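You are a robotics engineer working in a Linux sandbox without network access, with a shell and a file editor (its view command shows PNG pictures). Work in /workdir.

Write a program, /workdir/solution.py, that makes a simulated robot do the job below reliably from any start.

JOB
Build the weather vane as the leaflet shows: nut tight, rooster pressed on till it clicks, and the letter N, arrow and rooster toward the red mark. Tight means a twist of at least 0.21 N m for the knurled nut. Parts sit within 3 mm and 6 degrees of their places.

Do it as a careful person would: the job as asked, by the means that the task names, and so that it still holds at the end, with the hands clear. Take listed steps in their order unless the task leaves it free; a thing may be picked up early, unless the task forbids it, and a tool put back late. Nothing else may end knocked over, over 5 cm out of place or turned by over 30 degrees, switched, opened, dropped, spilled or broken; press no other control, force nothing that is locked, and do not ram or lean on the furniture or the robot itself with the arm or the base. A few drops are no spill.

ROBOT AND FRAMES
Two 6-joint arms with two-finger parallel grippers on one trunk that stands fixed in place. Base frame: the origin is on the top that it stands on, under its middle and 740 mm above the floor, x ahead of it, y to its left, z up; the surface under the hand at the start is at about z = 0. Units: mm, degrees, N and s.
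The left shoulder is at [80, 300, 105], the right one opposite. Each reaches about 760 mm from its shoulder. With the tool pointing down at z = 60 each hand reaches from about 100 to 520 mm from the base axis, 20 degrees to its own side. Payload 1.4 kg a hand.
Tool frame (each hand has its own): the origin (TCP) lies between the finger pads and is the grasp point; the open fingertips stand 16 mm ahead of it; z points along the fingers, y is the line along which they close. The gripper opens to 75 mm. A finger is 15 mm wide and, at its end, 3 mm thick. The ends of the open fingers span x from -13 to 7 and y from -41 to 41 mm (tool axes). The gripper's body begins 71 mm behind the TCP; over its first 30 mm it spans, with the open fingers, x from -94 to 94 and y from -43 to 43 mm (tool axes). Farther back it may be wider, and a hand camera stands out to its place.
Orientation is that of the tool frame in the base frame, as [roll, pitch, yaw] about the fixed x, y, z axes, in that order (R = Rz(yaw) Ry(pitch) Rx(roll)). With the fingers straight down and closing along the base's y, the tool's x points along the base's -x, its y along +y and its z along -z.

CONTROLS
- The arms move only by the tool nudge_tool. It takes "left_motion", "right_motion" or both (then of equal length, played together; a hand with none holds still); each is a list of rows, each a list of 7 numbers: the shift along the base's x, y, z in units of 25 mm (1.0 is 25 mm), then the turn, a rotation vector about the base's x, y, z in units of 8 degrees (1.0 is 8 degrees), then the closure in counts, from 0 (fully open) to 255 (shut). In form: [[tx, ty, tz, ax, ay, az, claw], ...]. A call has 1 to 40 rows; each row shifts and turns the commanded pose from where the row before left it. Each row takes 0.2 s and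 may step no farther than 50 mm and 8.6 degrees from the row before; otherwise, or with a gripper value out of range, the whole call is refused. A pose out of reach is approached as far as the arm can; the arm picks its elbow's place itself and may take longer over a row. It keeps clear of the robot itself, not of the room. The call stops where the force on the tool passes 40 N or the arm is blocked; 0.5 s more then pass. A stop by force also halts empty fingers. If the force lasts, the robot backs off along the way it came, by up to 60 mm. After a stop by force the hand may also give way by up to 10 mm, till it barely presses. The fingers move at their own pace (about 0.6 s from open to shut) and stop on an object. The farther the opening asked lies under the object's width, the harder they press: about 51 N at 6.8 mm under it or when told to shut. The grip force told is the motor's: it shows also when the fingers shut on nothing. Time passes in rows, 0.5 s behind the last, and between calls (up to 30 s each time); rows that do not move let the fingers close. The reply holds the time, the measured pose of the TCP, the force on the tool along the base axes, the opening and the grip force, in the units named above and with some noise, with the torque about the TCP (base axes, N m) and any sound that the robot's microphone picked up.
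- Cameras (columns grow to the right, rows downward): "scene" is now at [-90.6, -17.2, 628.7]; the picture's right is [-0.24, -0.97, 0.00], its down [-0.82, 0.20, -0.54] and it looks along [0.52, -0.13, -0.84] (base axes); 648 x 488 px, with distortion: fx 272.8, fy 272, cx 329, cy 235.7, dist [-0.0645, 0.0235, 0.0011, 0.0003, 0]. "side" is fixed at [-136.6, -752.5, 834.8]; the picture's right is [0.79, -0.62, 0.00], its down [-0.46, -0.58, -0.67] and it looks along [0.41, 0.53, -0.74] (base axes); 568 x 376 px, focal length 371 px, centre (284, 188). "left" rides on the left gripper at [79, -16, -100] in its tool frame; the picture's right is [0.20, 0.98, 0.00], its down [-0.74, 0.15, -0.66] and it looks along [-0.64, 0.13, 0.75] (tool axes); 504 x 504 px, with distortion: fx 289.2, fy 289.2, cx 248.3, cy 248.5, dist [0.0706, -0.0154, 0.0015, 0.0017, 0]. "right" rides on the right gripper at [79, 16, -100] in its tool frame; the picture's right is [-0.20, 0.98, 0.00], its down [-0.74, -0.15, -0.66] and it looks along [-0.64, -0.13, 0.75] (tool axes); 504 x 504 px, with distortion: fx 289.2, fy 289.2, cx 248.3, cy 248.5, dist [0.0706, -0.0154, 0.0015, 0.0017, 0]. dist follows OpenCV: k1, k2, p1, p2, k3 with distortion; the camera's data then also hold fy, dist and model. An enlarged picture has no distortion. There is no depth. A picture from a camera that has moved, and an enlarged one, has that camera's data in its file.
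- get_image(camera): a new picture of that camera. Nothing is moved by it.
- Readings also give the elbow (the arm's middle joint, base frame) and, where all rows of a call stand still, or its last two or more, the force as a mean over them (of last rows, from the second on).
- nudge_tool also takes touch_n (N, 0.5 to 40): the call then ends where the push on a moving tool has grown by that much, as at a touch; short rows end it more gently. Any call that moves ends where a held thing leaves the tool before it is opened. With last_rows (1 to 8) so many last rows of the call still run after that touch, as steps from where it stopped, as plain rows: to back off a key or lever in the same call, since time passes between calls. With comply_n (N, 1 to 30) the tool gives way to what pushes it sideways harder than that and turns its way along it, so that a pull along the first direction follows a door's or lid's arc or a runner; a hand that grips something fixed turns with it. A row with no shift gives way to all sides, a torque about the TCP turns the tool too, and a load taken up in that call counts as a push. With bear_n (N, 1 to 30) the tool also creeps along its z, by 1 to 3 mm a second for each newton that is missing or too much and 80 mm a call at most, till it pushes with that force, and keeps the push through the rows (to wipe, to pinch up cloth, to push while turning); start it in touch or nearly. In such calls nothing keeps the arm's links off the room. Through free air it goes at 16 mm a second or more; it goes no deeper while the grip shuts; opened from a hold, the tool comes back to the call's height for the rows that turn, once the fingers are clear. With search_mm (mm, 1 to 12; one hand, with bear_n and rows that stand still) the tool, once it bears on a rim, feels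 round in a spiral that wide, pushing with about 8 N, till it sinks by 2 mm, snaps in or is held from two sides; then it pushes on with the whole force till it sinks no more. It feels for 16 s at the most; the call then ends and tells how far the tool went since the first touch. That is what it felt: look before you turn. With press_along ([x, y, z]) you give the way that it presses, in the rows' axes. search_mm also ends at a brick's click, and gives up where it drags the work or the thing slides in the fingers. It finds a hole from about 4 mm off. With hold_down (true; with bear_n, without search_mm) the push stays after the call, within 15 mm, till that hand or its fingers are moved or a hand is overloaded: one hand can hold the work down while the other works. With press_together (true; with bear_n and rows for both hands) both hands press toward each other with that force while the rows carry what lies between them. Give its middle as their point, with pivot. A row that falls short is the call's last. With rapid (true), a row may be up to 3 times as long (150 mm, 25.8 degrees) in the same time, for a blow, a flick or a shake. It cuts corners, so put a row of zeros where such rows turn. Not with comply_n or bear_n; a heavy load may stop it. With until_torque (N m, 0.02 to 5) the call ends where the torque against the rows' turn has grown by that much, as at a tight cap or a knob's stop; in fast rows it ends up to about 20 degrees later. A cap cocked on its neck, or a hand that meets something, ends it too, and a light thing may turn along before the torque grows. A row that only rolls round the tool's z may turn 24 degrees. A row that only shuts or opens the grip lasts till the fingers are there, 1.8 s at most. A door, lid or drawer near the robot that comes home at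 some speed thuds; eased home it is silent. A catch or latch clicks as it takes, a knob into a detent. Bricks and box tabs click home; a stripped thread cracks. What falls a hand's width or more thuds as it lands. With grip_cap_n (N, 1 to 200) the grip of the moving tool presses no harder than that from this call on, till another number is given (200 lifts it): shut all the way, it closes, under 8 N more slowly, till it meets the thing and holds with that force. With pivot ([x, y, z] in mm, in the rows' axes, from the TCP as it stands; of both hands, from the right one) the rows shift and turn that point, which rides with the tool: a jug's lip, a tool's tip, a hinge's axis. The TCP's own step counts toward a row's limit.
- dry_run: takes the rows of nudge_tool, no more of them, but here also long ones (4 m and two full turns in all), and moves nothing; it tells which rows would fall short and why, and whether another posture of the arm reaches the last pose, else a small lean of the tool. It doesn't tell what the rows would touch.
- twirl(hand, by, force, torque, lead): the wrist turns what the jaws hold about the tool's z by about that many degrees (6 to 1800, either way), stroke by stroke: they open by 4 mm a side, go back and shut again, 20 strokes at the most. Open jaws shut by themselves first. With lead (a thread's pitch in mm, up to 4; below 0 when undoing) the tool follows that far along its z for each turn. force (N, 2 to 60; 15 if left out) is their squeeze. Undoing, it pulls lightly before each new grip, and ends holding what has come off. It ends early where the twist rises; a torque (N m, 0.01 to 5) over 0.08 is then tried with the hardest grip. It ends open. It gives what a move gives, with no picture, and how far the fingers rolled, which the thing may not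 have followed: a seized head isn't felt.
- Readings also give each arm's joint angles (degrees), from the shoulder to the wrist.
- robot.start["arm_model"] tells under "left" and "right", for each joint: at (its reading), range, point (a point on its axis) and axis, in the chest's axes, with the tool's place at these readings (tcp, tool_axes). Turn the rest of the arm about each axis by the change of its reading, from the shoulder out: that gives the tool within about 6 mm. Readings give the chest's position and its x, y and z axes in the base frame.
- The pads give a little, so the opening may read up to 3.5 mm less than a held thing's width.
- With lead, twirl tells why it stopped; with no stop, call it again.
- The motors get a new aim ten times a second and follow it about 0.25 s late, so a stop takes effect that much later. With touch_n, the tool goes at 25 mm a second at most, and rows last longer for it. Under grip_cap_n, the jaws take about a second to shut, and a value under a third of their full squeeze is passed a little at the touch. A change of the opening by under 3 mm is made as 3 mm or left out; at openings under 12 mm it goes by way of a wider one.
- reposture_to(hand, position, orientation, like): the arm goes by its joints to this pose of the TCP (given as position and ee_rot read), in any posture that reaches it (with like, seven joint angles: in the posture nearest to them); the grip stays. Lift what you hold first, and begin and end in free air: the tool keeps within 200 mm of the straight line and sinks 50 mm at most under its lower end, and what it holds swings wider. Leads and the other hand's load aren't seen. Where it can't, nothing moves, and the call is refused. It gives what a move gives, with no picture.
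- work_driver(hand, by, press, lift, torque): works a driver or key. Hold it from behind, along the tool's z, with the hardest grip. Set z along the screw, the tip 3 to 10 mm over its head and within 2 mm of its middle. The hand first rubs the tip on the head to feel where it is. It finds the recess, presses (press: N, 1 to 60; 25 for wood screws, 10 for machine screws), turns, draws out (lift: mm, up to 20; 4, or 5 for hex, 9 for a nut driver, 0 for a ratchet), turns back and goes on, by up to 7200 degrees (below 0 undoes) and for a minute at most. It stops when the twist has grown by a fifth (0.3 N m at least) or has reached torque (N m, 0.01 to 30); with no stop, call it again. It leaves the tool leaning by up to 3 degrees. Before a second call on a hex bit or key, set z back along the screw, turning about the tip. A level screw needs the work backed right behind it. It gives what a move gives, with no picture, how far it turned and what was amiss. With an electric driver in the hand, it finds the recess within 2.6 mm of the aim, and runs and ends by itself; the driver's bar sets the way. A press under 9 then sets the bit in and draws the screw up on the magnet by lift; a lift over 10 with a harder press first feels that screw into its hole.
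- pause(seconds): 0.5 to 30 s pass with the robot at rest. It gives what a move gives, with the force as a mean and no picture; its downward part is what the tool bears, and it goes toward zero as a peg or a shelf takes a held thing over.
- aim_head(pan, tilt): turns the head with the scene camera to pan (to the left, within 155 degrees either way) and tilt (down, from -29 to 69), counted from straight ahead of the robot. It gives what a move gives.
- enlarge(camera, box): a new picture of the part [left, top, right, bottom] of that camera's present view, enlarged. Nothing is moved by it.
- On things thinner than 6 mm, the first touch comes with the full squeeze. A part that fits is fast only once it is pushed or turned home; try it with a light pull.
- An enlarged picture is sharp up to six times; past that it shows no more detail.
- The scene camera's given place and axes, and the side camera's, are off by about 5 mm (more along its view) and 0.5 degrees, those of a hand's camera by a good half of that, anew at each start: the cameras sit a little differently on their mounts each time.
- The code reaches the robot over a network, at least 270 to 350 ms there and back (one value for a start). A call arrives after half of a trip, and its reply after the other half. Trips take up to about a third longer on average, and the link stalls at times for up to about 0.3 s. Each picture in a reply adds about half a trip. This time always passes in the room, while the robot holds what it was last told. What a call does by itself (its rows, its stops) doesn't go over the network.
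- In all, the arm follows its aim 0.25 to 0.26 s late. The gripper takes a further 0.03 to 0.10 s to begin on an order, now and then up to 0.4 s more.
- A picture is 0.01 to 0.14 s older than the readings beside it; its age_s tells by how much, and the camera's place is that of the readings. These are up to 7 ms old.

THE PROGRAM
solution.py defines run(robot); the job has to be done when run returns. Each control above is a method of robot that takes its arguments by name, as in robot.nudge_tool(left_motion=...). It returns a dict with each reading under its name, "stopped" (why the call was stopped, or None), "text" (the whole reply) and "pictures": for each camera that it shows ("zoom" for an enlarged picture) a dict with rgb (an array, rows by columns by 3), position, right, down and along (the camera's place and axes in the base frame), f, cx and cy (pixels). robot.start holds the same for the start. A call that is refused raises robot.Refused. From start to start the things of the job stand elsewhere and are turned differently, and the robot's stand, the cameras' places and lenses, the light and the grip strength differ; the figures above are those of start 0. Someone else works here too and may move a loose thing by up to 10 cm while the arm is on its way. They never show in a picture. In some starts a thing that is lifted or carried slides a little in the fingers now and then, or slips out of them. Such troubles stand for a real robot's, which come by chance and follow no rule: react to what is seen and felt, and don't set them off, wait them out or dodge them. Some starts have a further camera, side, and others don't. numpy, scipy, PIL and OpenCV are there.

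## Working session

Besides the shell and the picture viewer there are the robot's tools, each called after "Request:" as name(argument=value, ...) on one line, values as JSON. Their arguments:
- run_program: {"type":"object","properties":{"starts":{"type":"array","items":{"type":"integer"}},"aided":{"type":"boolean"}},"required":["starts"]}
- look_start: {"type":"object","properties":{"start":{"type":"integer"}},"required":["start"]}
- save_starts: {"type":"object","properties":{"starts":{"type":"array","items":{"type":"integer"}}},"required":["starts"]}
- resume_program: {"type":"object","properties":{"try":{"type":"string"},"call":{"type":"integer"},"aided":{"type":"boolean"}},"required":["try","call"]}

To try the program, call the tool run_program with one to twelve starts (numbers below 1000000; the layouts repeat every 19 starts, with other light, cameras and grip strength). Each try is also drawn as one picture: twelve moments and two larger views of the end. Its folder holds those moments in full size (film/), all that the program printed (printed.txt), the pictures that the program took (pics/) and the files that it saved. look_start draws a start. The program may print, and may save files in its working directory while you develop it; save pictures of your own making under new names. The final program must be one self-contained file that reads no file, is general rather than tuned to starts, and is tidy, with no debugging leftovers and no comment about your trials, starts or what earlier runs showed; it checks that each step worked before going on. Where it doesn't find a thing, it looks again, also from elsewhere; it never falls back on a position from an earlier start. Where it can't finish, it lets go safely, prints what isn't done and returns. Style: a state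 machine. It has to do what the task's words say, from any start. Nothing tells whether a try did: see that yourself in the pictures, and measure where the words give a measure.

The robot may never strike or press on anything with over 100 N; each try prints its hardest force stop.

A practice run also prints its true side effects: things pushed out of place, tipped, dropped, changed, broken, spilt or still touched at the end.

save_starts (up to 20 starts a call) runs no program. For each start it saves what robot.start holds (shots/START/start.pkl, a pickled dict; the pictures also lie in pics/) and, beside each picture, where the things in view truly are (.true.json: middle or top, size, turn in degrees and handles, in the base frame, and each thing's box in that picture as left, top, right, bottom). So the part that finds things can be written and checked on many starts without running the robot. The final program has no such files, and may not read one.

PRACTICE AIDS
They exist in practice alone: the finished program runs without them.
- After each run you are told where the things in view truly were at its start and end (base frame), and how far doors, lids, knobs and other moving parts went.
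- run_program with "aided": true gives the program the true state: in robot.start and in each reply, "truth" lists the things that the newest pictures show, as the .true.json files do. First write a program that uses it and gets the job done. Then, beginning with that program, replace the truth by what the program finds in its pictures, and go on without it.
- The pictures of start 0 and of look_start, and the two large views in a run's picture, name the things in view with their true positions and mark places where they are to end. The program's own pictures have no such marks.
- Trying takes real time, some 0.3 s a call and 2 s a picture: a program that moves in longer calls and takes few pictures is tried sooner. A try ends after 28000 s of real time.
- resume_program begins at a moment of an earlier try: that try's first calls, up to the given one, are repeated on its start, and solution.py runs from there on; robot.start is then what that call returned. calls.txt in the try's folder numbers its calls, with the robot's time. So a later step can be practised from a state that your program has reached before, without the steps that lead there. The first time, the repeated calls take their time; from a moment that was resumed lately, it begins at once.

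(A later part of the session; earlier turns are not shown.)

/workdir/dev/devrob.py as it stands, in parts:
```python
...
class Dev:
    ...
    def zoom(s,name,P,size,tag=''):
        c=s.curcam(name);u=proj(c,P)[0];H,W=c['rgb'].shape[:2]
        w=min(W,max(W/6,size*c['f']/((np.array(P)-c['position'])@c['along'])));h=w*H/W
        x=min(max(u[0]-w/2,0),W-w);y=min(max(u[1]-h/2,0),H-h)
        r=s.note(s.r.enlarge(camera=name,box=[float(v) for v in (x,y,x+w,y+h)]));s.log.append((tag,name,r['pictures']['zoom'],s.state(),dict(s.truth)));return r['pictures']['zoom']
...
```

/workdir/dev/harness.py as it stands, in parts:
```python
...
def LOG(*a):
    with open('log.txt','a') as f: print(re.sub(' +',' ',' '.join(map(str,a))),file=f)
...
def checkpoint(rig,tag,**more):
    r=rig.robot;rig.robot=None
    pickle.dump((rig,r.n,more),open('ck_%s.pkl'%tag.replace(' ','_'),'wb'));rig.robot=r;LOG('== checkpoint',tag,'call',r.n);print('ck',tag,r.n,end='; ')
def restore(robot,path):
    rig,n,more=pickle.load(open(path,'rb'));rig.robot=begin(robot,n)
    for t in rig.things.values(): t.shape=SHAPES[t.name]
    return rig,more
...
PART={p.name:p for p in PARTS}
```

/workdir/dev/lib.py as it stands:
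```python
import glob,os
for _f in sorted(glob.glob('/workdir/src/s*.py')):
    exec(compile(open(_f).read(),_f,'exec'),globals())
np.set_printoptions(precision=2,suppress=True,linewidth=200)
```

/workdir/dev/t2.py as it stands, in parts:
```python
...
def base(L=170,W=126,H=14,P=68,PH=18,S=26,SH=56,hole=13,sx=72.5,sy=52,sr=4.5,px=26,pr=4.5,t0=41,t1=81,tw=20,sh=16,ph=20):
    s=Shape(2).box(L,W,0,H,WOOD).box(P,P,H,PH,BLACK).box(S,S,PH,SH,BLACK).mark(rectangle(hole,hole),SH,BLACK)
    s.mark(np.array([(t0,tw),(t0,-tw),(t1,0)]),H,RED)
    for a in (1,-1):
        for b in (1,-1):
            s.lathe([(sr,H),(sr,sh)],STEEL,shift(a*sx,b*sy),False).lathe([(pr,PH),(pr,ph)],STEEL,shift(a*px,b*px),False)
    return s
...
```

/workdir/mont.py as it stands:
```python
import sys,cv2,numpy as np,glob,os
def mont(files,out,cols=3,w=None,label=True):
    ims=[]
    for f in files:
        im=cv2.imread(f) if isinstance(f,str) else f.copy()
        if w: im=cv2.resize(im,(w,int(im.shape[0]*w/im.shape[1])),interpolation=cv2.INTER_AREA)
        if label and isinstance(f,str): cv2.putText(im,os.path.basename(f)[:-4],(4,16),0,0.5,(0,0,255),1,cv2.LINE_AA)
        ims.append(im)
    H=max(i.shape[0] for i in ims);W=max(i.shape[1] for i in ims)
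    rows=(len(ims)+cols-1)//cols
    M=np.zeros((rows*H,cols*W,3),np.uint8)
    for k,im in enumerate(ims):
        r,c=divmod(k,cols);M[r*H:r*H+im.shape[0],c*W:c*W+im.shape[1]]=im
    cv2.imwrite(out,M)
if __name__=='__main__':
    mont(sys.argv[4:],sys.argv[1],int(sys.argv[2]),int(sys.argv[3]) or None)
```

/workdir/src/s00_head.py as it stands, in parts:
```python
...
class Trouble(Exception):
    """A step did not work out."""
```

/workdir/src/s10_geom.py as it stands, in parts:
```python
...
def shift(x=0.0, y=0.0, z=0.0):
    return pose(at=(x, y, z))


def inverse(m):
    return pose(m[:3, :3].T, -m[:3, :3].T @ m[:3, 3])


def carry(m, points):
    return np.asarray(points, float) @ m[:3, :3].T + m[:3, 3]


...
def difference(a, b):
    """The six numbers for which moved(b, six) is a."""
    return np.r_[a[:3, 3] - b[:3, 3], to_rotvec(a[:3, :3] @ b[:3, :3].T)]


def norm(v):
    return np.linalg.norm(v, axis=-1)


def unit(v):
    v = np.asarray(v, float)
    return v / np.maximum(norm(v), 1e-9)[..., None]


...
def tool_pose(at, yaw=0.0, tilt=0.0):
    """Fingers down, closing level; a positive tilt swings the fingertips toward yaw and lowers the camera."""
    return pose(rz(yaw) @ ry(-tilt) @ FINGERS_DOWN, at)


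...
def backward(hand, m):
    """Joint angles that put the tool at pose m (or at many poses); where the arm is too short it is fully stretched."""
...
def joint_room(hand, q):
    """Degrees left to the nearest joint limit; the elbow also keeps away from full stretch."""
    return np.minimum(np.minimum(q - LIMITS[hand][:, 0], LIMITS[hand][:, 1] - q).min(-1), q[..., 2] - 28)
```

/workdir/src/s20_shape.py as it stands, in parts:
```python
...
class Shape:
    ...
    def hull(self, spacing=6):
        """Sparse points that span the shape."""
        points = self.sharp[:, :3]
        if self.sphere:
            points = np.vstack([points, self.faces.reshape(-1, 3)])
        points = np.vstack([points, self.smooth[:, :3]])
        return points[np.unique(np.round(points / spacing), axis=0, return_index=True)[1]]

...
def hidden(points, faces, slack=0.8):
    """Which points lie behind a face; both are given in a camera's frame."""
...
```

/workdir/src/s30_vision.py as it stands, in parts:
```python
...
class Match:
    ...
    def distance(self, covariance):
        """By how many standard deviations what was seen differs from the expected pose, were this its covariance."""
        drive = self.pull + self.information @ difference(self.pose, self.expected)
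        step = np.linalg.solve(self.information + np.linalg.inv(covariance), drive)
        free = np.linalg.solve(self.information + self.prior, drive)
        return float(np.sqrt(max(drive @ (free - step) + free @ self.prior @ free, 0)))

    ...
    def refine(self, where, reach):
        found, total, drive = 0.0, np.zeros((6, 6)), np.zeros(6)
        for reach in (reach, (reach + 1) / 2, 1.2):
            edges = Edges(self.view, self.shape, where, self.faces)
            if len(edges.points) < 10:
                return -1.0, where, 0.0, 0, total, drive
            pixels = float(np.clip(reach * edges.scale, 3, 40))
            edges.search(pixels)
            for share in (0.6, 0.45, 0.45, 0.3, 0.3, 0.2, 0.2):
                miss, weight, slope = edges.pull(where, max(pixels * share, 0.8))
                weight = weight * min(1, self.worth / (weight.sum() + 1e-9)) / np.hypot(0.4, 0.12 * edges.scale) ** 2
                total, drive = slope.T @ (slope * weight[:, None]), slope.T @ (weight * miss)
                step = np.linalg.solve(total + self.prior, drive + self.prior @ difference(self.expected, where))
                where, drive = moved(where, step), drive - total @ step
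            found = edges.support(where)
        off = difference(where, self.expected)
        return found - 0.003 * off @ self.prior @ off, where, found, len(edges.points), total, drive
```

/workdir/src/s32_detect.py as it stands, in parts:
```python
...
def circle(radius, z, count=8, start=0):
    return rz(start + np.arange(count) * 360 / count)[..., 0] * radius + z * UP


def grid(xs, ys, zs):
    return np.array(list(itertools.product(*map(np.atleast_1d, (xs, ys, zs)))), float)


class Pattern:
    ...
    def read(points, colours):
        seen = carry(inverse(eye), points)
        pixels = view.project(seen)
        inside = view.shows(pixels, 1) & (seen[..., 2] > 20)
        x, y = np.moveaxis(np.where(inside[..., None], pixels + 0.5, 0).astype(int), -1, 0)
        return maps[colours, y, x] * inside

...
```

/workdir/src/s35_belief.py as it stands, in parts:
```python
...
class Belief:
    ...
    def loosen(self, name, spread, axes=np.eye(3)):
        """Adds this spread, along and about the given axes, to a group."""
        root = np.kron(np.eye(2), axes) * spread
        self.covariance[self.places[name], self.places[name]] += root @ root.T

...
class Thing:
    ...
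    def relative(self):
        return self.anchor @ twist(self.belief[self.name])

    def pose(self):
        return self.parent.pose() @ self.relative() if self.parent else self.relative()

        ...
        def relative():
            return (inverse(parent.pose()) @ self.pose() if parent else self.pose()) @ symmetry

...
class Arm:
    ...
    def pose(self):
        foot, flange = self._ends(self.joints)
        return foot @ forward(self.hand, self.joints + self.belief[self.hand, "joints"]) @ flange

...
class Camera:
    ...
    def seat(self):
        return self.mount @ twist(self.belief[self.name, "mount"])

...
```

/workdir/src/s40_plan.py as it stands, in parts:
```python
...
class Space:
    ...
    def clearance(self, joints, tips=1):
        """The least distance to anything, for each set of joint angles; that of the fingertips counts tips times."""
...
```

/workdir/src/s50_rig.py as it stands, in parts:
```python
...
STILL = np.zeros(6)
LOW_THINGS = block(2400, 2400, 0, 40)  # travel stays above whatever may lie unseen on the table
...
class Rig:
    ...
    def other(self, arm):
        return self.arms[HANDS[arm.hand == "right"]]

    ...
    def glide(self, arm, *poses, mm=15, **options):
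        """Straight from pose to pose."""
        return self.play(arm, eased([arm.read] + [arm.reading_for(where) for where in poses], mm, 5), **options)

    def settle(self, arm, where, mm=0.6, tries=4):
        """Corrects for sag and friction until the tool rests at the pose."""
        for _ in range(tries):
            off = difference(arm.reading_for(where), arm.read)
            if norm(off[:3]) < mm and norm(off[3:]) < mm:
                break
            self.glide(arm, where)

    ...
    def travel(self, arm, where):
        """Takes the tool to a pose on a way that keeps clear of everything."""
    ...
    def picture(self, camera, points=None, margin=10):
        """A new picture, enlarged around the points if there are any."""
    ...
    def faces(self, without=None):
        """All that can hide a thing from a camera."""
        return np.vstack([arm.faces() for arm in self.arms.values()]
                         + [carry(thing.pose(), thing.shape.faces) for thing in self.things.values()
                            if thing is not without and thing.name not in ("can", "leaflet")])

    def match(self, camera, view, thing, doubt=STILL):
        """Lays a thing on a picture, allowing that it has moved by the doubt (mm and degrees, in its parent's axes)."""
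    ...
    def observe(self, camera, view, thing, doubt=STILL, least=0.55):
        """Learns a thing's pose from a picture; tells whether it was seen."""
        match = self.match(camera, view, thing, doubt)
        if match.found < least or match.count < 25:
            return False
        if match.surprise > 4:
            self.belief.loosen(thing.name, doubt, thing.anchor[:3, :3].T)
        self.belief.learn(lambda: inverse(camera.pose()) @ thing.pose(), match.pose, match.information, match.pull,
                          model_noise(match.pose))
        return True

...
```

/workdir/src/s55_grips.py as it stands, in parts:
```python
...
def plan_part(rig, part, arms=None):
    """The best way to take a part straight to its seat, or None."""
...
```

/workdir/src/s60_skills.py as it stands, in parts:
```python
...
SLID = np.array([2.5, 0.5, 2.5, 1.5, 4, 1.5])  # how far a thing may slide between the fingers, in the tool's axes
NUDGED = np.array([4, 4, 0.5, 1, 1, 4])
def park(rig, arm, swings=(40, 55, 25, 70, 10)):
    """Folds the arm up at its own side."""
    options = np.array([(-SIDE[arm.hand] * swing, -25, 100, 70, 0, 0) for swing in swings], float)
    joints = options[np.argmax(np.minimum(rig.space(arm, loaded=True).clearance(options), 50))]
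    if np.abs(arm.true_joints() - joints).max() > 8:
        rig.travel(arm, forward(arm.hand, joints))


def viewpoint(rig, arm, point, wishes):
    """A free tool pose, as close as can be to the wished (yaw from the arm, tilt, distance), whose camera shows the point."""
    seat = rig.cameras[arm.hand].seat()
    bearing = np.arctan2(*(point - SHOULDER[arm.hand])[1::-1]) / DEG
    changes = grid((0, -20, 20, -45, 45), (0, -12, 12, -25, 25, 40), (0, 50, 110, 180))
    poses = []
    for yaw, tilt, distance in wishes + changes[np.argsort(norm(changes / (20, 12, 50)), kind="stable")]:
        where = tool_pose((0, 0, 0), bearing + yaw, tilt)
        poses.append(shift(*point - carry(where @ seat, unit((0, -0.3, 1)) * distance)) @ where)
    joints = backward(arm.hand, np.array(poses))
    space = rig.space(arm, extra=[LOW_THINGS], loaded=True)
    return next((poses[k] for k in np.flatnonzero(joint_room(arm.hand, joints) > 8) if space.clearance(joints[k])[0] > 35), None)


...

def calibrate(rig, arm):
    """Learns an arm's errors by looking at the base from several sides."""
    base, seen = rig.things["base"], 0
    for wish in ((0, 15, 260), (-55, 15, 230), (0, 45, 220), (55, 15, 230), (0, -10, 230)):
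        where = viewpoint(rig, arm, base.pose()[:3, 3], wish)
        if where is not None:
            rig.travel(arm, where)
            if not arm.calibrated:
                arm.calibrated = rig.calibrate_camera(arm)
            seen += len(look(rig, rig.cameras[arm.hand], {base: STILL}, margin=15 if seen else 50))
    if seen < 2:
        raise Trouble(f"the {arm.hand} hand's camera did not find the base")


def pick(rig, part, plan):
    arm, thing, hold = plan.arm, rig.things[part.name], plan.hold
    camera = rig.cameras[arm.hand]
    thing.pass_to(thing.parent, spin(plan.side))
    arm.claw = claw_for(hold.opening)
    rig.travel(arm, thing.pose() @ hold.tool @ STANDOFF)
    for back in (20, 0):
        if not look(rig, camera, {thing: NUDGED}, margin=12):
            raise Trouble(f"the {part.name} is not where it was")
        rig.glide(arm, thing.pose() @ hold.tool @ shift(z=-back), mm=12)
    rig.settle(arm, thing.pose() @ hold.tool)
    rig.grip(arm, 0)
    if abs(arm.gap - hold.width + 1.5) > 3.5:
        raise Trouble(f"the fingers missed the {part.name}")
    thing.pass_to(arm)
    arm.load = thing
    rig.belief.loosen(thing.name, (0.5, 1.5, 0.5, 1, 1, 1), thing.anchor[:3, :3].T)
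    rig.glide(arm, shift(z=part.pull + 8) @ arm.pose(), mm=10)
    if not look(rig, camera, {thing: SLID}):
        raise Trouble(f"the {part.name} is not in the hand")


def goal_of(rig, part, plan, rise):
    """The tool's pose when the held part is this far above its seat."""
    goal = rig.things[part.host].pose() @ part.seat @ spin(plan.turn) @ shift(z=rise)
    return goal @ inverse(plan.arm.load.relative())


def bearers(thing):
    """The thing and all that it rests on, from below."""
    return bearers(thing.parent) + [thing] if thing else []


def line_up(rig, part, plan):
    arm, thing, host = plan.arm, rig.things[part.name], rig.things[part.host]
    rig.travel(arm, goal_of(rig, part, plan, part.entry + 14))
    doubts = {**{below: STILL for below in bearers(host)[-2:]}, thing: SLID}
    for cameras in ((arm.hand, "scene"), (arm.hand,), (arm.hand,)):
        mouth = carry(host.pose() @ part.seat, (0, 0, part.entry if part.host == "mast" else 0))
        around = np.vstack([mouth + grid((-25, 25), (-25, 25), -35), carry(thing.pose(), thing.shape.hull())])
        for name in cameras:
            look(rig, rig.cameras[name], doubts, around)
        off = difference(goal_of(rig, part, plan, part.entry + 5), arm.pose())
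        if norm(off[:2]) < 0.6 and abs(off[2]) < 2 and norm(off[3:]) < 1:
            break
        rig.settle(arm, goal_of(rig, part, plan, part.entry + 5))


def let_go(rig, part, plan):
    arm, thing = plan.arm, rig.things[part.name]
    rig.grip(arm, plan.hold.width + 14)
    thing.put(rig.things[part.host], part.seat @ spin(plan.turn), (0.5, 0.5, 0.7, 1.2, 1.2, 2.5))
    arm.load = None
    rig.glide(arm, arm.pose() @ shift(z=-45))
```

Request:
resume_program(try="007_start9", call=29)

```text
start 9: the program ran to its end; ended at 132 s after 47 calls; force stops 6, the hardest at 55 N; side effects: none; picture: runs/008_start9/film.png
truly, at the start (base frame, mm): vane mast middle [366.0, 63.0, 115.0], turned -77.0 degrees; spacer sleeve middle [275.0, -77.0, 13.0], turned -78.0 degrees; large copper ball middle [307.0, -560.0, 25.0], turned -151.0 degrees; compass cross middle [288.0, -260.0, 12.0], turned 33.0 degrees; north letter middle [253.0, 149.0, 41.0], turned -77.0 degrees; east letter middle [281.0, 32.0, 41.0], turned -77.0 degrees; south letter middle [239.0, 207.0, 41.0], turned -77.0 degrees; west letter middle [267.0, 90.0, 41.0], turned -77.0 degrees; small copper ball middle [461.0, -396.0, 16.0], turned -63.0 degrees; vane arrow middle [491.0, 136.0, 23.0], turned 109.0 degrees; knurled nut middle [261.0, -434.0, 7.0], turned -79.0 degrees; copper rooster middle [334.0, 198.0, 70.0], turned -77.0 degrees; letter holder middle [304.0, 130.0, 22.0], turned -77.0 degrees; weather vane leaflet middle [670.0, -293.0, 133.0], turned -104.0 degrees; arrow stand middle [543.0, 85.0, 16.0], turned -71.0 degrees; porch watering can middle [740.0, 300.0, 151.0], turned -85.0 degrees
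truly, at the end (base frame, mm): vane mast middle [366.0, 63.0, 115.0], turned -77.0 degrees; spacer sleeve middle [275.0, -77.0, 13.0], turned -78.0 degrees; large copper ball middle [307.0, -560.0, 25.0], turned -151.0 degrees; compass cross middle [288.0, -260.0, 12.0], turned 33.0 degrees; north letter middle [253.0, 149.0, 41.0], turned -77.0 degrees; east letter middle [281.0, 32.0, 41.0], turned -77.0 degrees; south letter middle [239.0, 207.0, 41.0], turned -77.0 degrees; west letter middle [267.0, 90.0, 41.0], turned -77.0 degrees; small copper ball middle [461.0, -396.0, 16.0], turned -63.0 degrees; vane arrow middle [491.0, 136.0, 23.0], turned 109.0 degrees; knurled nut middle [261.0, -434.0, 7.0], turned -79.0 degrees; copper rooster middle [334.0, 198.0, 70.0], turned -77.0 degrees; letter holder middle [304.0, 130.0, 22.0], turned -77.0 degrees; arrow stand middle [543.0, 85.0, 16.0], turned -71.0 degrees; weather vane leaflet middle [670.0, -293.0, 133.0], turned -104.0 degrees
he stop); the commanded pose is now the measured one
press t109.6 cmd [  0.   0. -36.] pos [-0.1  -0.9  -3.8   0.88 -1.34 -0.23] F [-18.15 -10.41  34.77] M [-0.13  0.09 -0.04] stopped in row 5 (right hand): the force on the tool passed its limit at 44 N (the readings are from after the stop); the commanded pose is now the measured one
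press t111.2 cmd [  0.   0. -45.] pos [-0.3  -0.8  -3.7   1.08 -1.68 -0.23] F [-9.6 -5.7 16.1] M [-0.09  0.11 -0.01] stopped in row 4 (right hand): the force on the tool passed its limit at 44 N (the readings are from after the stop); the commanded pose is now the measured one
press t112.9 cmd [  0.   0. -54.] pos [-0.8  -0.5  -3.6   1.23 -2.06 -0.2 ] F [-9.5 -7.7 14.7] M [-0.12  0.08 -0.04] stopped in row 4 (right hand): the force on the tool passed its limit at 52 N (the readings are from after the stop); the commanded pose is now the measured one
back t115.8 cmd [0. 0. 0.] pos [-2.4  -1.1  44.9   0.81 -1.5  -0.07] F [ 0.41 -0.39 -1.1 ] M [0.03 0.01 0.01] 
bear5 t119.6 cmd [0. 0. 0.] pos [-2.1  -2.   -0.5   0.87 -1.46 -0.2 ] F [ 0.04 -0.25  1.76] M [ 0.01  0.04 -0.02] 
['chest axes: [[1.0, 0.0, 0.0], [0.0, 1.0, 0.0], [0.0, 0.0, 1.0]]', 'head pan, tilt: [-14.1, 48.5]', 'stops so far: 5, the hardest at 55 N']
after t121.1 cmd [0. 0. 0.] pos [-2.1  -2.1  -0.6   0.87 -1.46 -0.2 ] F [-0.26 -0.04  0.66] M [0.   0.   0.01] 
bear15 t124.9 cmd [0. 0. 0.] pos [-2.6  -2.2  -3.5   0.81 -1.5  -0.27] F [-9.14 -6.19 16.13] M [-0.04  0.05 -0.03] 
['chest axes: [[1.0, 0.0, 0.0001], [0.0, 1.0, 0.0], [-0.0001, 0.0, 1.0]]', 'head pan, tilt: [-14.1, 48.5]', 'stops so far: 5, the hardest at 55 N']
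after t126.4 cmd [0. 0. 0.] pos [-2.6  -2.2  -3.5   0.81 -1.5  -0.27] F [-8.21 -5.74 12.54] M [-0.06  0.02 -0.02] 
bear28 t127.8 cmd [0. 0. 0.] pos [-2.7  -2.8  -3.8   1.17 -1.98 -0.3 ] F [-12.89  -8.46  23.89] M [-0.14  0.13  0.01] stopped in row 3 (right hand): the force on the tool passed its limit at 45 N (the readings are from after the stop); the commanded pose is now the measured one
['head pan, tilt: [-14.1, 48.5]', 'stops so far: 6, the hardest at 55 N', 'stopped in row 3 (right hand): the force on the tool passed its limit at 45 N (the readings are from after the stop); the commanded pose is now the measured one']
after t129.3 cmd [0. 0. 0.] pos [-2.7  -2.7  -3.8   1.17 -1.98 -0.3 ] F [-8.56 -5.61 15.51] M [-0.11  0.09  0.  ] 
back t131.9 cmd [ 0.  0. 54.] pos [-4.1  -3.   46.5   0.92 -1.55 -0.1 ] F [-0.22 -0.21 -1.22] M [ 0.   -0.01  0.02]
```

```bash
cd /workdir/runs/008_start9 && sed 's/  */ /g' printed.txt | head -36 | cut -c1-170
```

```text
rest t61.2 cmd [0. 0. 0.] pos [-0.1 0. 0. 0. 0. 0. ] F [ 0.19 -0.25 0.87] M [0.01 0.01 0.02] 
rest t62.9 cmd [0. 0. 0.] pos [-0.1 0. -0.1 0. 0. 0. ] F [-0.23 -0.21 0.6 ] M [ 0. -0.02 0.01] 
rest t65.1 cmd [0. 0. 0.] pos [-0.2 0. -0.2 -0.05 0.09 0. ] F [-0.13 -0.22 0.64] M [0.05 0.03 0.02] 
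step2 t66.2 cmd [0. 0. 1.] pos [ 0. 0. -0.1 0. 0. 0. ] F [-0.4 -0.3 0.4] M [0. 0. 0.02] 
step2 t67.3 cmd [0. 0. 2.] pos [ 0.4 0.2 0.5 0.05 -0.09 -0. ] F [-0.6 -0.8 0. ] M [-0.04 -0.01 0.02] 
step2 t68.3 cmd [0. 0. 3.] pos [ 0.2 0.5 1.2 0.1 -0.17 0. ] F [ 0.1 0. -1.4] M [-0.01 -0.01 0.02] 
step2 t69.4 cmd [0. 0. 4.] pos [ 0.8 -0.3 2.7 0.1 -0.17 -0.1 ] F [-0.8 0.1 -0.9] M [-0.01 -0.02 -0.01] 
step2 t70.4 cmd [0. 0. 3.] pos [ 0.4 0. 2.5 0.1 -0.17 0. ] F [-0.3 0.1 0.9] M [-0.01 0.03 0.06] 
step2 t71.5 cmd [0. 0. 2.] pos [ 0.6 0.3 1.3 0.05 -0.09 -0. ] F [-0.6 -1. 0.7] M [0.01 0.02 0.01] 
step2 t72.5 cmd [0. 0. 1.] pos [ 0.9 -0.1 0.4 0. 0. -0.1] F [0.3 0.2 1.6] M [-0.05 0.05 0.01] 
step2 t73.6 cmd [0. 0. 0.] pos [ 0.9 -0.2 0.4 0. 0. -0.1] F [-0.2 0. 1.2] M [-0.04 -0.01 0.03] 
step2 t74.7 cmd [ 0. 0. -1.] pos [ 0.4 0.5 -0.6 0. 0. 0. ] F [0.4 0.3 1.3] M [0. 0.01 0.02] 
step2 t75.7 cmd [ 0. 0. -2.] pos [ 0.1 0.5 -2.1 -0.05 0.09 0.1 ] F [ 0.4 -1. 1.4] M [-0.04 0.04 0.01] 
step2 t76.8 cmd [0. 0. 6.] pos [ 1.1 0.5 5.4 0.05 -0.09 -0. ] F [ 0.5 -0.1 -1.2] M [0.02 0.03 0.01] 
wait t79.2 cmd [0. 0. 6.] pos [ 1.1 0.6 5.4 0.05 -0.09 -0. ] F [ 0.34 0.31 -0.49] M [0.01 0. 0. ] 
step2 t80.3 cmd [0. 0. 0.] pos [ 0.7 0.3 -0.1 0. 0. -0.1] F [ 0.3 -1. 0.2] M [-0.02 0.01 -0.01] 
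wait t82.8 cmd [0. 0. 0.] pos [ 0.2 0.3 -0.5 0. 0. 0. ] F [0.58 0.27 0.6 ] M [0.03 0.01 0.02] 
step0 t83.8 cmd [1. 0. 0.] pos [ 1.5 -0.6 -0.1 0.05 -0.09 -0.2 ] F [-0.5 -1.5 -0.7] M [-0.01 0.01 -0.03] 
step0 t84.9 cmd [2. 0. 0.] pos [ 1.9 -0.2 -0.6 0. 0. -0.2] F [-0.4 -0.9 0. ] M [-0.03 0.03 0.04] 
step0 t85.9 cmd [3. 0. 0.] pos [ 3. 0. -1.2 -0.06 -0.04 -0.27] F [-1.1 0.2 -0.1] M [ 0.03 0. -0.03] 
step0 t87.0 cmd [4. 0. 0.] pos [ 4.5 -0.5 -0.3 -0.01 -0.12 -0.37] F [-1.4 -0.4 -0.7] M [-0.04 0.02 -0.03] 
step0 t88.0 cmd [3. 0. 0.] pos [ 3.8 -0.4 -0.5 -0.01 -0.12 -0.27] F [ 1. 0.8 -0.2] M [-0.03 -0.02 0. ] 
step0 t89.1 cmd [2. 0. 0.] pos [ 3. 0.5 -0.3 -0.01 -0.12 -0.17] F [-0.3 1.1 0.5] M [-0.02 0.01 0.03] 
step0 t90.3 cmd [1. 0. 0.] pos [ 1.8 0.1 -1. -0.01 -0.12 -0.07] F [1.1 0. 0. ] M [-0.02 0.05 -0.02] 
step0 t91.3 cmd [0. 0. 0.] pos [ 1.8 0.1 -1.1 -0.01 -0.12 -0.07] F [ 1.5 -0.3 0.4] M [0.02 0.03 0.02] 
step0 t92.4 cmd [-1. 0. 0.] pos [ 0.7 0.4 -0.4 -0.01 -0.12 0.03] F [0.8 0.8 0.7] M [ 0. -0.01 0.03] 
step0 t93.4 cmd [-2. 0. 0.] pos [-0.7 0.2 -0.7 0.05 -0.09 0.1 ] F [2.1 1.2 1.2] M [0.02 0.01 0. ] 
step0 t94.5 cmd [6. 0. 0.] pos [ 6.4 0.7 0. -0.01 -0.12 -0.27] F [-1.8 -0.8 -1. ] M [ 0.01 0.01 -0.02] 
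wait t96.9 cmd [6. 0. 0.] pos [ 6.5 0.7 0.1 0.04 -0.21 -0.27] F [-1.45 -0.84 -0.51] M [0.02 0.02 0. ] 
step0 t98.0 cmd [0. 0. 0.] pos [ 1. 1. -1. -0.01 -0.12 -0.07] F [ 1.3 1.1 -0.6] M [0.03 0.01 0.02] 
wait t100.5 cmd [0. 0. 0.] pos [ 0.8 1.1 -1.1 0.05 -0.09 0.1 ] F [0.95 0.45 0.65] M [ 0. -0.01 0.06] 
press t104.8 cmd [ 0. 0. -9.] pos [-0.7 -0.6 -4.5 0.17 -0.13 -0.03] F [-9.93 -6.34 21.3 ] M [-0.13 0.17 0.02] 
press t106.2 cmd [ 0. 0. -18.] pos [-0.1 -0.4 -3.9 0.47 -0.65 -0.13] F [-10. -6.3 16.1] M [-0.04 0.05 0.03] stopped in row 4 (right hand): the force on the tool passed it
press t107.9 cmd [ 0. 0. -27.] pos [-0.3 -0.4 -3.8 0.61 -1.03 -0.2 ] F [-16.93 -11.36 35.96] M [-0.05 0.08 -0.03] stopped in row 5 (right hand): the force on the tool pas
press t109.6 cmd [ 0. 0. -36.] pos [-0.1 -0.9 -3.8 0.88 -1.34 -0.23] F [-18.15 -10.41 34.77] M [-0.13 0.09 -0.04] stopped in row 5 (right hand): the force on the tool pas
press t111.2 cmd [ 0. 0. -45.] pos [-0.3 -0.8 -3.7 1.08 -1.68 -0.23] F [-9.6 -5.7 16.1] M [-0.09 0.11 -0.01] stopped in row 4 (right hand): the force on the tool passed i
```

```bash
cd /workdir
python3 - <<'E'
p='src/s30_vision.py';s=open(p).read()
s=s.replace('''                total, drive = slope.T @ (slope * weight[:, None]), slope.T @ (weight * miss)
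''','''                total, drive = slope.T @ (slope * weight[:, None]), slope.T @ (weight * miss)
                # Blur and glare make a thing look stouter or slimmer all round, which says nothing about its distance.
                link, stout = slope.T @ (weight * edges.outer), weight @ edges.outer + np.hypot(0.4, 0.1 * edges.scale) ** -2
                total, drive = total - np.outer(link, link) / stout, drive - link * ((weight * miss) @ edges.outer) / stout
''')
open(p,'w').write(s)
p='src/s50_rig.py';s=open(p).read()
s=s.replace('''        if match.surprise > 4:
            self.belief.loosen(thing.name, doubt, thing.anchor[:3, :3].T)
''','''        if match.surprise > 4 and thing.name == "base":
            self.belief.loosen((camera.name, "drift" if camera.arm else "mount"), Arm.DRIFT)
        elif match.surprise > 4 and doubt is STILL:
            return False
        elif match.surprise > 4:
            self.belief.loosen(thing.name, doubt, thing.anchor[:3, :3].T)
''')
open(p,'w').write(s)
p='src/s60_skills.py';s=open(p).read()
a=s.index('def viewpoint');b=s.index('def calibrate')
s=s[:a]+'''def facing(camera, point, yaw, tilt, distance):
    """The tool pose at which the hand's camera has a point in good view."""
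    where = tool_pose((0, 0, 0), yaw, tilt)
    return shift(*point - carry(where @ camera.seat(), unit((0, -0.3, 1)) * distance)) @ where


def bearing_of(vector):
    return np.arctan2(vector[1], vector[0]) / DEG


def viewpoint(rig, arm, points, options, costs):
    """Among options (yaw, tilt, distance), the cheapest free tool pose from which the points can be seen, or None."""
    camera = rig.cameras[arm.hand]
    poses = np.array([facing(camera, points.mean(0), *option) for option in options])
    joints = backward(arm.hand, poses)
    space, faces = rig.space(arm, extra=[LOW_THINGS], loaded=True), rig.faces(arm)
    best, least = None, np.inf
    for k in np.argsort(costs, kind="stable"):
        if costs[k] < least and joint_room(arm.hand, joints[k]) > 7 and space.clearance(joints[k])[0] > 35:
            eye = inverse(poses[k] @ camera.seat())
            cost = costs[k] + 4 * hidden(carry(eye, points), carry(eye, faces), 25).mean()
            if cost < least:
                best, least = poses[k], cost
    return best


def look(rig, camera, doubts, around=None, margin=8):
    """One enlarged picture of some things, each with its doubt; returns those that were seen."""
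    if around is None:
        around = np.vstack([carry(thing.pose(), thing.shape.hull()) for thing in doubts])
    view = rig.picture(camera, around, margin)
    return [thing for thing, doubt in doubts.items() if rig.observe(camera, view, thing, doubt)]


'''+s[b:]
s=s.replace('''        where = viewpoint(rig, arm, base.pose()[:3, 3], wish)
''','''        changes = grid((0, -20, 20, -45, 45), (0, -12, 12, -25, 25, 40), (0, 50, 110, 180))
        ahead = bearing_of(base.pose()[:3, 3] - SHOULDER[arm.hand])
        where = viewpoint(rig, arm, carry(base.pose(), circle(40, 20)), changes + wish + (ahead, 0, 0), norm(changes / (20, 12, 50)))
''')
s=s.replace('''    if not look(rig, camera, {thing: SLID}):
        raise Trouble(f"the {part.name} is not in the hand")
''','')
s=s.replace('''        if not look(rig, camera, {thing: NUDGED}, margin=12):
''','''        near = [other for other in rig.things.values() if other is not thing and thing.parent in (other, other.parent) and thing.parent]
        if thing not in look(rig, camera, {**dict.fromkeys(near, STILL), thing: NUDGED}, carry(thing.pose(), thing.shape.hull()), 15):
''')
a=s.index('def line_up');b=s.index('def let_go')
s=s[:a]+'''def watch(rig, arm, points):
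    """Sends the other hand to where its camera sees the points across this hand's line of sight."""
    watcher = rig.other(arm)
    along = bearing_of(points.mean(0) - rig.cameras[arm.hand].pose()[:3, 3])
    options = grid(range(-180, 180, 15), (20, 32, 44, 55, 65), (170, 220, 280, 350, 430))
    costs = 2.5 * np.cos((options[:, 0] - along) * DEG) ** 2 + np.abs(options[:, 1] - 48) / 40 + options[:, 2] / 200
    where = viewpoint(rig, watcher, points, options, costs)
    if where is None:
        return rig.cameras["scene"]
    watcher.claw = 0
    rig.travel(watcher, where)
    return rig.cameras[watcher.hand]


def line_up(rig, part, plan):
    arm, thing, host = plan.arm, rig.things[part.name], rig.things[part.host]
    rig.travel(arm, goal_of(rig, part, plan, part.entry + 16))
    foot = part.entry if part.host != "mast" else 0
    mouth = carry(host.pose() @ part.seat, circle(12, 0) + np.arange(8)[:, None] * UP * 3 + UP * (part.entry - foot - 6))
    cameras = watch(rig, arm, mouth), rig.cameras[arm.hand]
    doubts = {**dict.fromkeys(bearers(host)[-2:], STILL), thing: SLID}
    for _ in range(4):
        for camera in cameras:
            look(rig, camera, doubts, np.vstack([mouth - 20 * UP, mouth + 55 * UP]), 25)
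        off = difference(goal_of(rig, part, plan, part.entry + 5), arm.pose())
        if norm(off[:2]) < 0.8 and abs(off[2]) < 2 and norm(off[3:]) < 1:
            break
        rig.settle(arm, goal_of(rig, part, plan, part.entry + 5))
    return cameras


'''+s[b:]
open(p,'w').write(s)
p='src/s50_rig.py';s=open(p).read()
s=s.replace("np.vstack([arm.faces() for arm in self.arms.values()]","np.vstack([arm.faces() for arm in self.arms.values() if arm is not without]")
open(p,'w').write(s)
E
cat > solution.py <<'E'
import sys;sys.path.insert(0,'/workdir/dev')
from harness import *
def simple(rig,name):
    part=PART[name];plan=plan_part(rig,part);arm=plan.arm;LOG('PLAN',name,arm.hand,plan.hold.tilt,plan.side,plan.turn,plan.cost)
    park(rig,rig.other(arm));pick(rig,part,plan)
    cams=line_up(rig,part,plan)
    checkpoint(rig,'lined '+name,plan=plan)
    for rise in [r for r in (part.entry-6,part.entry-20,part.entry-40,part.entry-80) if r>plan.shortfall+8]+[plan.shortfall]:
        rig.glide(arm,goal_of(rig,part,plan,rise),mm=6)
        off=difference(arm.pose(),goal_of(rig,part,plan,rise));LOG('rise',rise,off)
        if off[2]>4: raise Trouble('blocked')
    let_go(rig,part,plan)
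    th=rig.things[name]
    for c in cams: look(rig,c,{**dict.fromkeys(bearers(th.parent)[-2:],STILL),th:NUDGED},carry(th.pose(),th.shape.hull()),30)
    LOG('SEAT',name,difference(th.relative(),part.seat))
    checkpoint(rig,name)
def run(robot):
    rig,_=restore(robot,'/workdir/runs/007_start9/ck_cal.pkl')
    for n in ('mast','sleeve','large ball','cross'): simple(rig,n)
E
```

```text
(no output)
```

Request:
resume_program(try="007_start9", call=29)

```text
start 9: the program crashed; ended at 105 s after 32 calls; force stops 0; side effects: vane mast is still touched; picture: runs/009_start9/film.png
truly, at the start (base frame, mm): vane mast middle [366.0, 63.0, 115.0], turned -77.0 degrees; spacer sleeve middle [275.0, -77.0, 13.0], turned -78.0 degrees; large copper ball middle [307.0, -560.0, 25.0], turned -151.0 degrees; compass cross middle [288.0, -260.0, 12.0], turned 33.0 degrees; north letter middle [253.0, 149.0, 41.0], turned -77.0 degrees; east letter middle [281.0, 32.0, 41.0], turned -77.0 degrees; south letter middle [239.0, 207.0, 41.0], turned -77.0 degrees; west letter middle [267.0, 90.0, 41.0], turned -77.0 degrees; small copper ball middle [461.0, -396.0, 16.0], turned -63.0 degrees; vane arrow middle [491.0, 136.0, 23.0], turned 109.0 degrees; knurled nut middle [261.0, -434.0, 7.0], turned -79.0 degrees; copper rooster middle [334.0, 198.0, 70.0], turned -77.0 degrees; letter holder middle [304.0, 130.0, 22.0], turned -77.0 degrees; weather vane leaflet middle [670.0, -293.0, 133.0], turned -104.0 degrees; arrow stand middle [543.0, 85.0, 16.0], turned -71.0 degrees; porch watering can middle [740.0, 300.0, 151.0], turned -85.0 degrees
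truly, at the end (base frame, mm): vane mast middle [388.0, -100.0, 147.0], turned -88.0 degrees; spacer sleeve middle [275.0, -77.0, 13.0], turned -78.0 degrees; large copper ball middle [307.0, -560.0, 25.0], turned -151.0 degrees; compass cross middle [288.0, -260.0, 12.0], turned 33.0 degrees; north letter middle [252.0, 149.0, 41.0], turned -77.0 degrees; east letter middle [279.0, 32.0, 41.0], turned -77.0 degrees; south letter middle [239.0, 207.0, 41.0], turned -77.0 degrees; west letter middle [266.0, 90.0, 41.0], turned -77.0 degrees; small copper ball middle [461.0, -396.0, 16.0], turned -63.0 degrees; vane arrow middle [491.0, 136.0, 23.0], turned 109.0 degrees; knurled nut middle [261.0, -434.0, 7.0], turned -79.0 degrees; copper rooster middle [333.0, 197.0, 70.0], turned -77.0 degrees; arrow stand middle [543.0, 85.0, 16.0], turned -71.0 degrees; letter holder middle [303.0, 129.0, 22.0], turned -77.0 degrees; weather vane leaflet middle [670.0, -293.0, 133.0], turned -104.0 degrees; porch watering can middle [740.0, 300.0, 151.0], turned -85.0 degrees
ck lined mast 59; Traceback (most recent call last):
  File "<frozen runpy>", line 203, in _run_module_as_main
  File "<frozen runpy>", line 88, in _run_code
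  File "solution.py", line 19, in run
    for n in ('mast','sleeve','large ball','cross'): simple(rig,n)
                                                     ~~~~~~^^^^^^^
  File "solution.py", line 11, in simple
    if off[2]>4: raise Trouble('blocked')
                 ^^^^^^^^^^^^^^^^^^^^^^^^
lib.Trouble: blocked
```

```bash
cd /workdir/runs/009_start9 && cat log.txt | cut -c1-200; cd ov; python3 /workdir/mont.py /workdir/v/a.png 4 480 $(ls | tail -4)
```

```text
PLAN mast right 62 90 90 0.31614906831905754
#30 t64.0 r n31 d[ 63. 515.6 -127.7 -22.4 -31.1 58.8] c119 -> p[307.8, 67.7, 124.5] F[-0.3, 0.1, 0.0] M[-0.03, 0.01, 0.0] gap40.0/0 
 @31 holder found 0.42 n114 off[-6.5 1.5 11.2 0.8 -2.1 0.3] sd[8.7 3.4 8.7 0.9 3.9 1. ] cpu0.1
 @31 rooster found 0.48 n250 off[-8.1 4.7 7. 1.4 16.8 2.6] sd[9.1 3.7 9.6 1.5 4.1 1.6] cpu0.1
 @31 S found 0.00 n0 off[0. 0. 0. 0. 0. 0.] sd[ 9.4 4.4 10.5 1.5 4.1 1.6] cpu0.0
 @31 N found 0.00 n0 off[0. 0. 0. 0. 0. 0.] sd[9.2 3.7 8.9 1.5 4.1 1.6] cpu0.0
 @31 W found 0.80 n222 off[-5.4 4.5 6.5 -0.7 -1.7 0.2] sd[9.1 3.4 9. 1.5 4.1 1.6] cpu0.0
 @31 E found 0.89 n293 off[-0.1 -0.3 0.7 0.5 0.7 0.2] sd[0.8 1. 1.9 1.3 2.1 1.3] cpu0.1
 @31 mast found 0.69 n208 off[-0.5 0. -0.5 -0.5 -3.2 -0.9] sd[4.1 1.5 4. 1.8 4.2 1.8] cpu0.1
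#32 t67.1 r n6 d[ 36.2 1. -14.5 -0.1 -0.5 -2.8] c119 -> p[343.5, 68.7, 109.5] F[-1.2, -3.3, -1.3] M[0.02, 0.02, 0.04] gap40.0/0 
 @33 holder found 0.52 n47 off[-1.7 2.8 -4.2 1.3 -0.5 -1. ] sd[0.7 0.8 0.9 0.3 0.4 0.4] cpu0.0
 @33 rooster found 0.61 n102 off[-1.9 -1.1 2.7 -0.4 -2. -2. ] sd[1. 1.1 1.3 1.2 1.5 1.3] cpu0.0
 @33 S found 0.00 n0 off[0. 0. 0. 0. 0. 0.] sd[1. 0.9 1. 1.2 1.5 1.3] cpu0.0
 @33 N found 0.00 n0 off[0. 0. 0. 0. 0. 0.] sd[0.9 0.8 0.8 1.2 1.5 1.3] cpu0.0
 @33 W found 0.89 n116 off[-1.3 0.7 -0.6 0.2 -0.1 0.1] sd[0.6 0.6 0.6 0.7 0.6 0.4] cpu0.0
 @33 E found 0.96 n253 off[-0.2 -0.2 0.4 -0. -0.2 -0.1] sd[0.3 0.5 0.5 0.6 0.6 0.4] cpu0.0
 @33 mast found 0.76 n173 off[-0.4 -0.7 2. 0.1 0.3 -0.1] sd[3.9 1.3 4. 1.3 4. 1.4] cpu0.1
#34 t69.7 r n4 d[18.5 2.4 -9.2 -0. 0. -0.4] c119 -> p[362.8, 70.6, 99.4] F[-1.8, -2.2, -0.7] M[0.0, 0.0, -0.04] gap40.0/0 
#35 t70.7 r n1 d[ 0.2 0.6 2.2 0.1 -0. 0.3] c119 -> p[363.6, 71.5, 101.1] F[0.2, 1.4, 0.1] M[-0.02, 0.01, 0.0] gap40.0/0 
#36 t71.8 r n1 d[-0.6 -0.3 0.5 0.1 0.1 -0. ] c119 -> p[362.9, 72.4, 101.8] F[0.5, 1.9, -0.2] M[0.03, -0.02, -0.02] gap40.0/0 
#37 t72.8 r n1 d[ 0.1 -1.2 -0.2 -0. 0.1 -0.1] c119 -> p[363.1, 70.1, 101.4] F[0.7, 1.2, -0.2] M[0.03, -0.02, -0.02] gap40.0/0 
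#38 t73.9 r n1 d[-0.1 1.1 0.2 0.1 0.1 -0. ] c119 -> p[363.3, 71.0, 102.8] F[-0.8, -0.5, -0.8] M[-0.01, -0.03, -0.07] gap40.0/0 
#39 t75.3 r n1 d[0. 0. 0. 0. 0. 0.] c255 -> p[363.1, 71.1, 102.5] F[-0.46, -0.48, 0.95] M[-0.04, 0.05, 0.02] gap10.5/55 
#40 t77.9 r n8 d[-0.3 -1. 50.1 -0. -0. -0. ] c255 -> p[360.9, 69.0, 146.8] F[-0.5, -0.8, -2.7] M[0.05, -0.01, 0.0] gap10.5/55 
#41 t80.3 r n8 d[ 29.6 -162. 14.9 0.4 -0.9 -11.1] c255 -> p[390.0, -94.1, 160.1] F[2.4, 2.7, -0.4] M[-0.03, 0.01, -0.04] gap10.5/55 
#42 t85.5 l n21 d[ 194.6 -406.9 -92.5 -19.7 -2.5 -143. ] c0 -> p[419.3, 38.1, 146.0] F[-4.4, 2.1, -1.7] M[0.04, 0.01, -0.01] gap75.1/0 
 @43 base found 0.52 n422 off[-4. 0.2 -3. -0.8 -1.1 -2.4] sd[2.5 2.7 3.1 0.5 0.3 0.6] cpu0.1
 @43 mast found 0.66 n247 off[-0.7 -4.2 7.9 -0.3 1.1 -0.9] sd[4.1 3.9 3.7 1.9 2.1 4.1] cpu0.1
 @44 base found 0.84 n78 off[-4.5 0.9 -1.3 -0.1 -0.6 -0.6] sd[1.6 1.4 1.8 0.3 0.4 0.3] cpu0.1
 @44 mast found 0.69 n247 off[ 1.3 -3.1 3.8 -0.8 -2.9 0.4] sd[1.5 2.6 2.6 4. 1.7 1.7] cpu0.1
#45 t88.3 r n2 d[-4.8 0.2 -6.8 -0.5 -0.4 1.3] c255 -> p[384.9, -93.5, 153.4] F[1.6, 2.4, -1.1] M[-0.02, 0.02, -0.05] gap10.5/55 
#46 t89.4 r n1 d[ 0.8 -0.3 0.4 -0. -0.1 0.3] c255 -> p[385.8, -93.9, 154.3] F[-0.4, 0.4, -2.9] M[0.01, -0.01, -0.03] gap10.5/55 
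 @47 base found 0.79 n397 off[-0.5 -0. -1.7 -0.3 -0.1 -0.1] sd[1.4 0.9 1.9 0.4 0.3 0.5] cpu0.1
 @47 mast found 0.53 n235 off[-3.3 1.6 -0.6 -0.1 1. -0.8] sd[2.7 2.6 1.6 1.6 1.7 4. ] cpu0.1
 @48 base found 0.84 n120 off[ 0.6 0.2 -0.4 -0.3 -0. 0.1] sd[0.5 0.8 0.8 0.2 0.2 0.2] cpu0.0
 @48 mast found 0.78 n246 off[ 0. -0.2 0.4 0.1 -0.9 -0.2] sd[0.7 2.5 2.6 3.9 1.7 1.6] cpu0.1
#49 t91.8 r n1 d[-1.7 0.2 -1.6 0. -0.4 0.8] c255 -> p[384.9, -93.5, 153.6] F[1.3, 1.6, -1.8] M[0.02, -0.03, -0.02] gap10.5/55 
 @50 base found 0.79 n397 off[ 0. 0. -0.1 -0.1 -0. -0. ] sd[0.2 0.7 1.4 0.2 0.2 0.2] cpu0.0
 @50 mast found 0.55 n238 off[-3.7 1.2 3.3 -0.9 2.9 -0.4] sd[2.6 2.5 1.5 1.6 1.6 4. ] cpu0.1
 @51 base found 0.82 n123 off[ 0.4 0.4 -0.6 -0.2 -0. 0. ] sd[0.5 0.8 0.7 0.2 0.2 0.2] cpu0.0
 @51 mast found 0.75 n246 off[ 0. -0.1 0.3 0.1 -0.5 -0.1] sd[0.7 2.5 2.6 3.9 1.7 1.6] cpu0.1
#52 t94.3 r n1 d[-1.7 0.1 -0.7 -0.1 0.1 -0.1] c255 -> p[383.2, -93.4, 152.9] F[2.4, 2.2, -1.5] M[-0.02, -0.01, 0.03] gap10.5/55 
#53 t95.4 r n1 d[ 0.8 0.3 1. -0.1 0.1 -0.1] c255 -> p[384.0, -92.9, 153.9] F[-0.1, -0.6, -3.1] M[0.02, 0.02, 0.03] gap10.5/55 
 @54 base found 0.79 n397 off[-0. 0.1 -0.2 -0. 0. -0. ] sd[0.2 0.7 1.3 0.2 0.2 0.2] cpu0.0
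 @54 mast found 0.50 n236 off[-4.1 1.8 1.5 -0.5 2.8 -0.1] sd[2.6 2.5 1.5 1.6 1.6 4. ] cpu0.1
 @55 base found 0.81 n121 off[ 0.2 0.4 -0.6 -0.1 -0.1 -0. ] sd[0.4 0.8 0.7 0.2 0.2 0.2] cpu0.1
 @55 mast found 0.73 n150 off[ 0. -0.2 0.4 0.4 1.1 0.3] sd[0.7 2.5 2.6 3.9 1.7 1.6] cpu0.1
#56 t97.9 r n1 d[-1.6 0.1 -1.3 -0.2 0.1 -0.3] c255 -> p[382.6, -92.3, 153.2] F[1.1, -0.1, -0.8] M[0.0, 0.06, 0.1] gap10.5/55 
#57 t99.0 r n1 d[ 0.8 -0.6 0.7 0.2 -0.3 -0.2] c255 -> p[382.5, -93.0, 153.9] F[0.4, -0.6, -1.6] M[-0.01, 0.01, -0.02] gap10.5/55 
#58 t100.0 r n1 d[ 0.9 0.1 0. -0. -0.1 0.2] c255 -> p[384.0, -93.5, 154.2] F[0.6, 0.4, -2.1] M[-0.03, 0.02, -0.01] gap10.5/55 
#59 t101.1 r n1 d[-0.6 0.6 -0.3 0.3 0.3 0.1] c255 -> p[383.0, -92.7, 153.6] F[0.4, 0.5, -2.9] M[0.0, 0.02, 0.0] gap10.5/55 
== checkpoint lined mast call 59
#60 t102.7 r n4 d[ 0.5 -0. -10.7 -0.1 0.1 0.2] c255 -> p[384.4, -91.7, 145.1] F[-0.4, -0.4, -0.5] M[-0.02, 0.04, -0.01] gap10.5/55 
rise 26 [ 1.03 1.08 2.13 0.25 -0.47 0.03]
#61 t104.6 r n5 d[ -0.8 -0.8 -16.3 -0.3 0.5 -0. ] c255 -> p[386.4, -93.7, 133.0] F[-1.7, -0.9, 3.1] M[-0.09, 0.23, -0.06] gap10.5/55 
rise 12 [ 2.9 -1.11 4.12 0.23 -0.79 -0.46]
```

View /workdir/v/a.png

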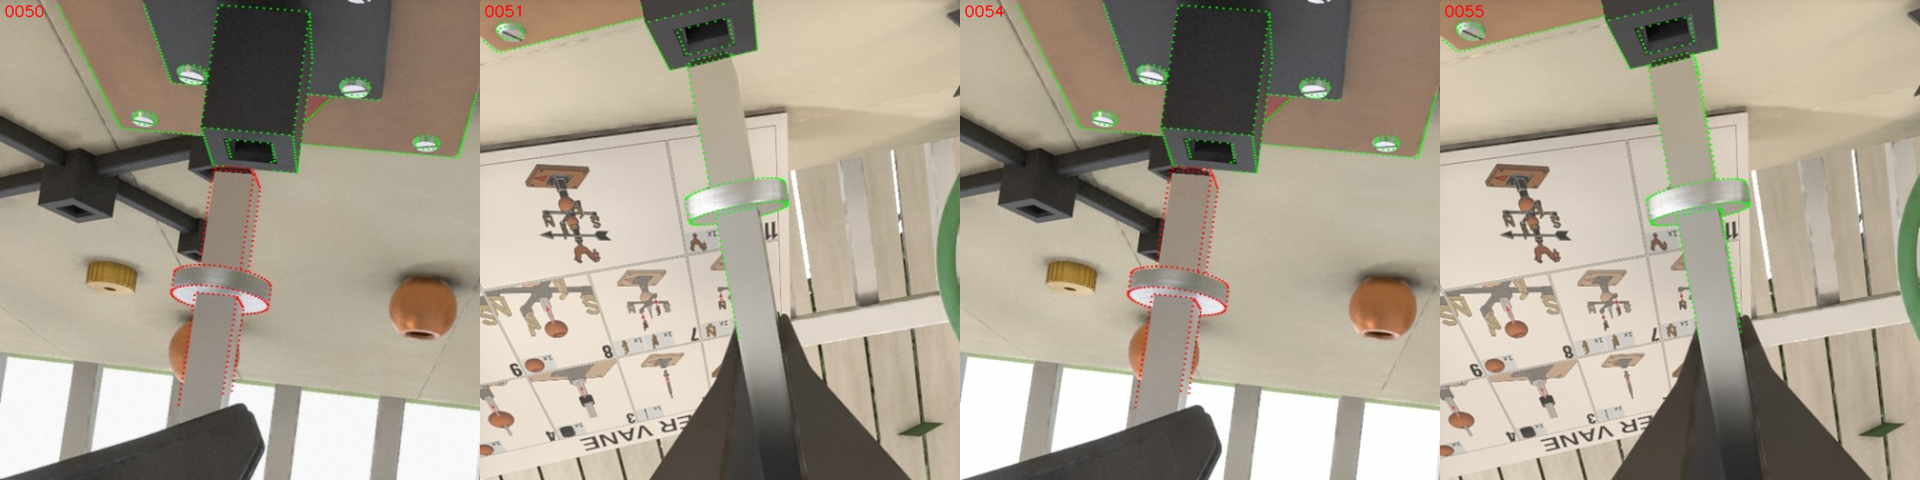

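```bash
cd /workdir/runs/009_start9 && ls pics | grep png | tr '\n' ' ' && python3 - <<'E'
import cv2,glob,sys
sys.path.insert(0,'/workdir')
from mont import mont
f=sorted(glob.glob('pics/*zoom.png'))
a=cv2.imread(f[-2])[120:440,150:350];b=cv2.imread('ov/0054.jpg')[120:440,150:350];c=cv2.imread(f[-1])[0:320,150:350]
mont([cv2.resize(x,None,fx=2.6,fy=2.6,interpolation=cv2.INTER_CUBIC) for x in (a,b,c)],'/workdir/v/a.png',3)
E
```

```text
041_zoom.png 043_zoom.png 056_zoom.png 057_zoom.png 060_zoom.png 061_zoom.png 064_zoom.png 065_zoom.png 068_zoom.png 069_zoom.png 
```

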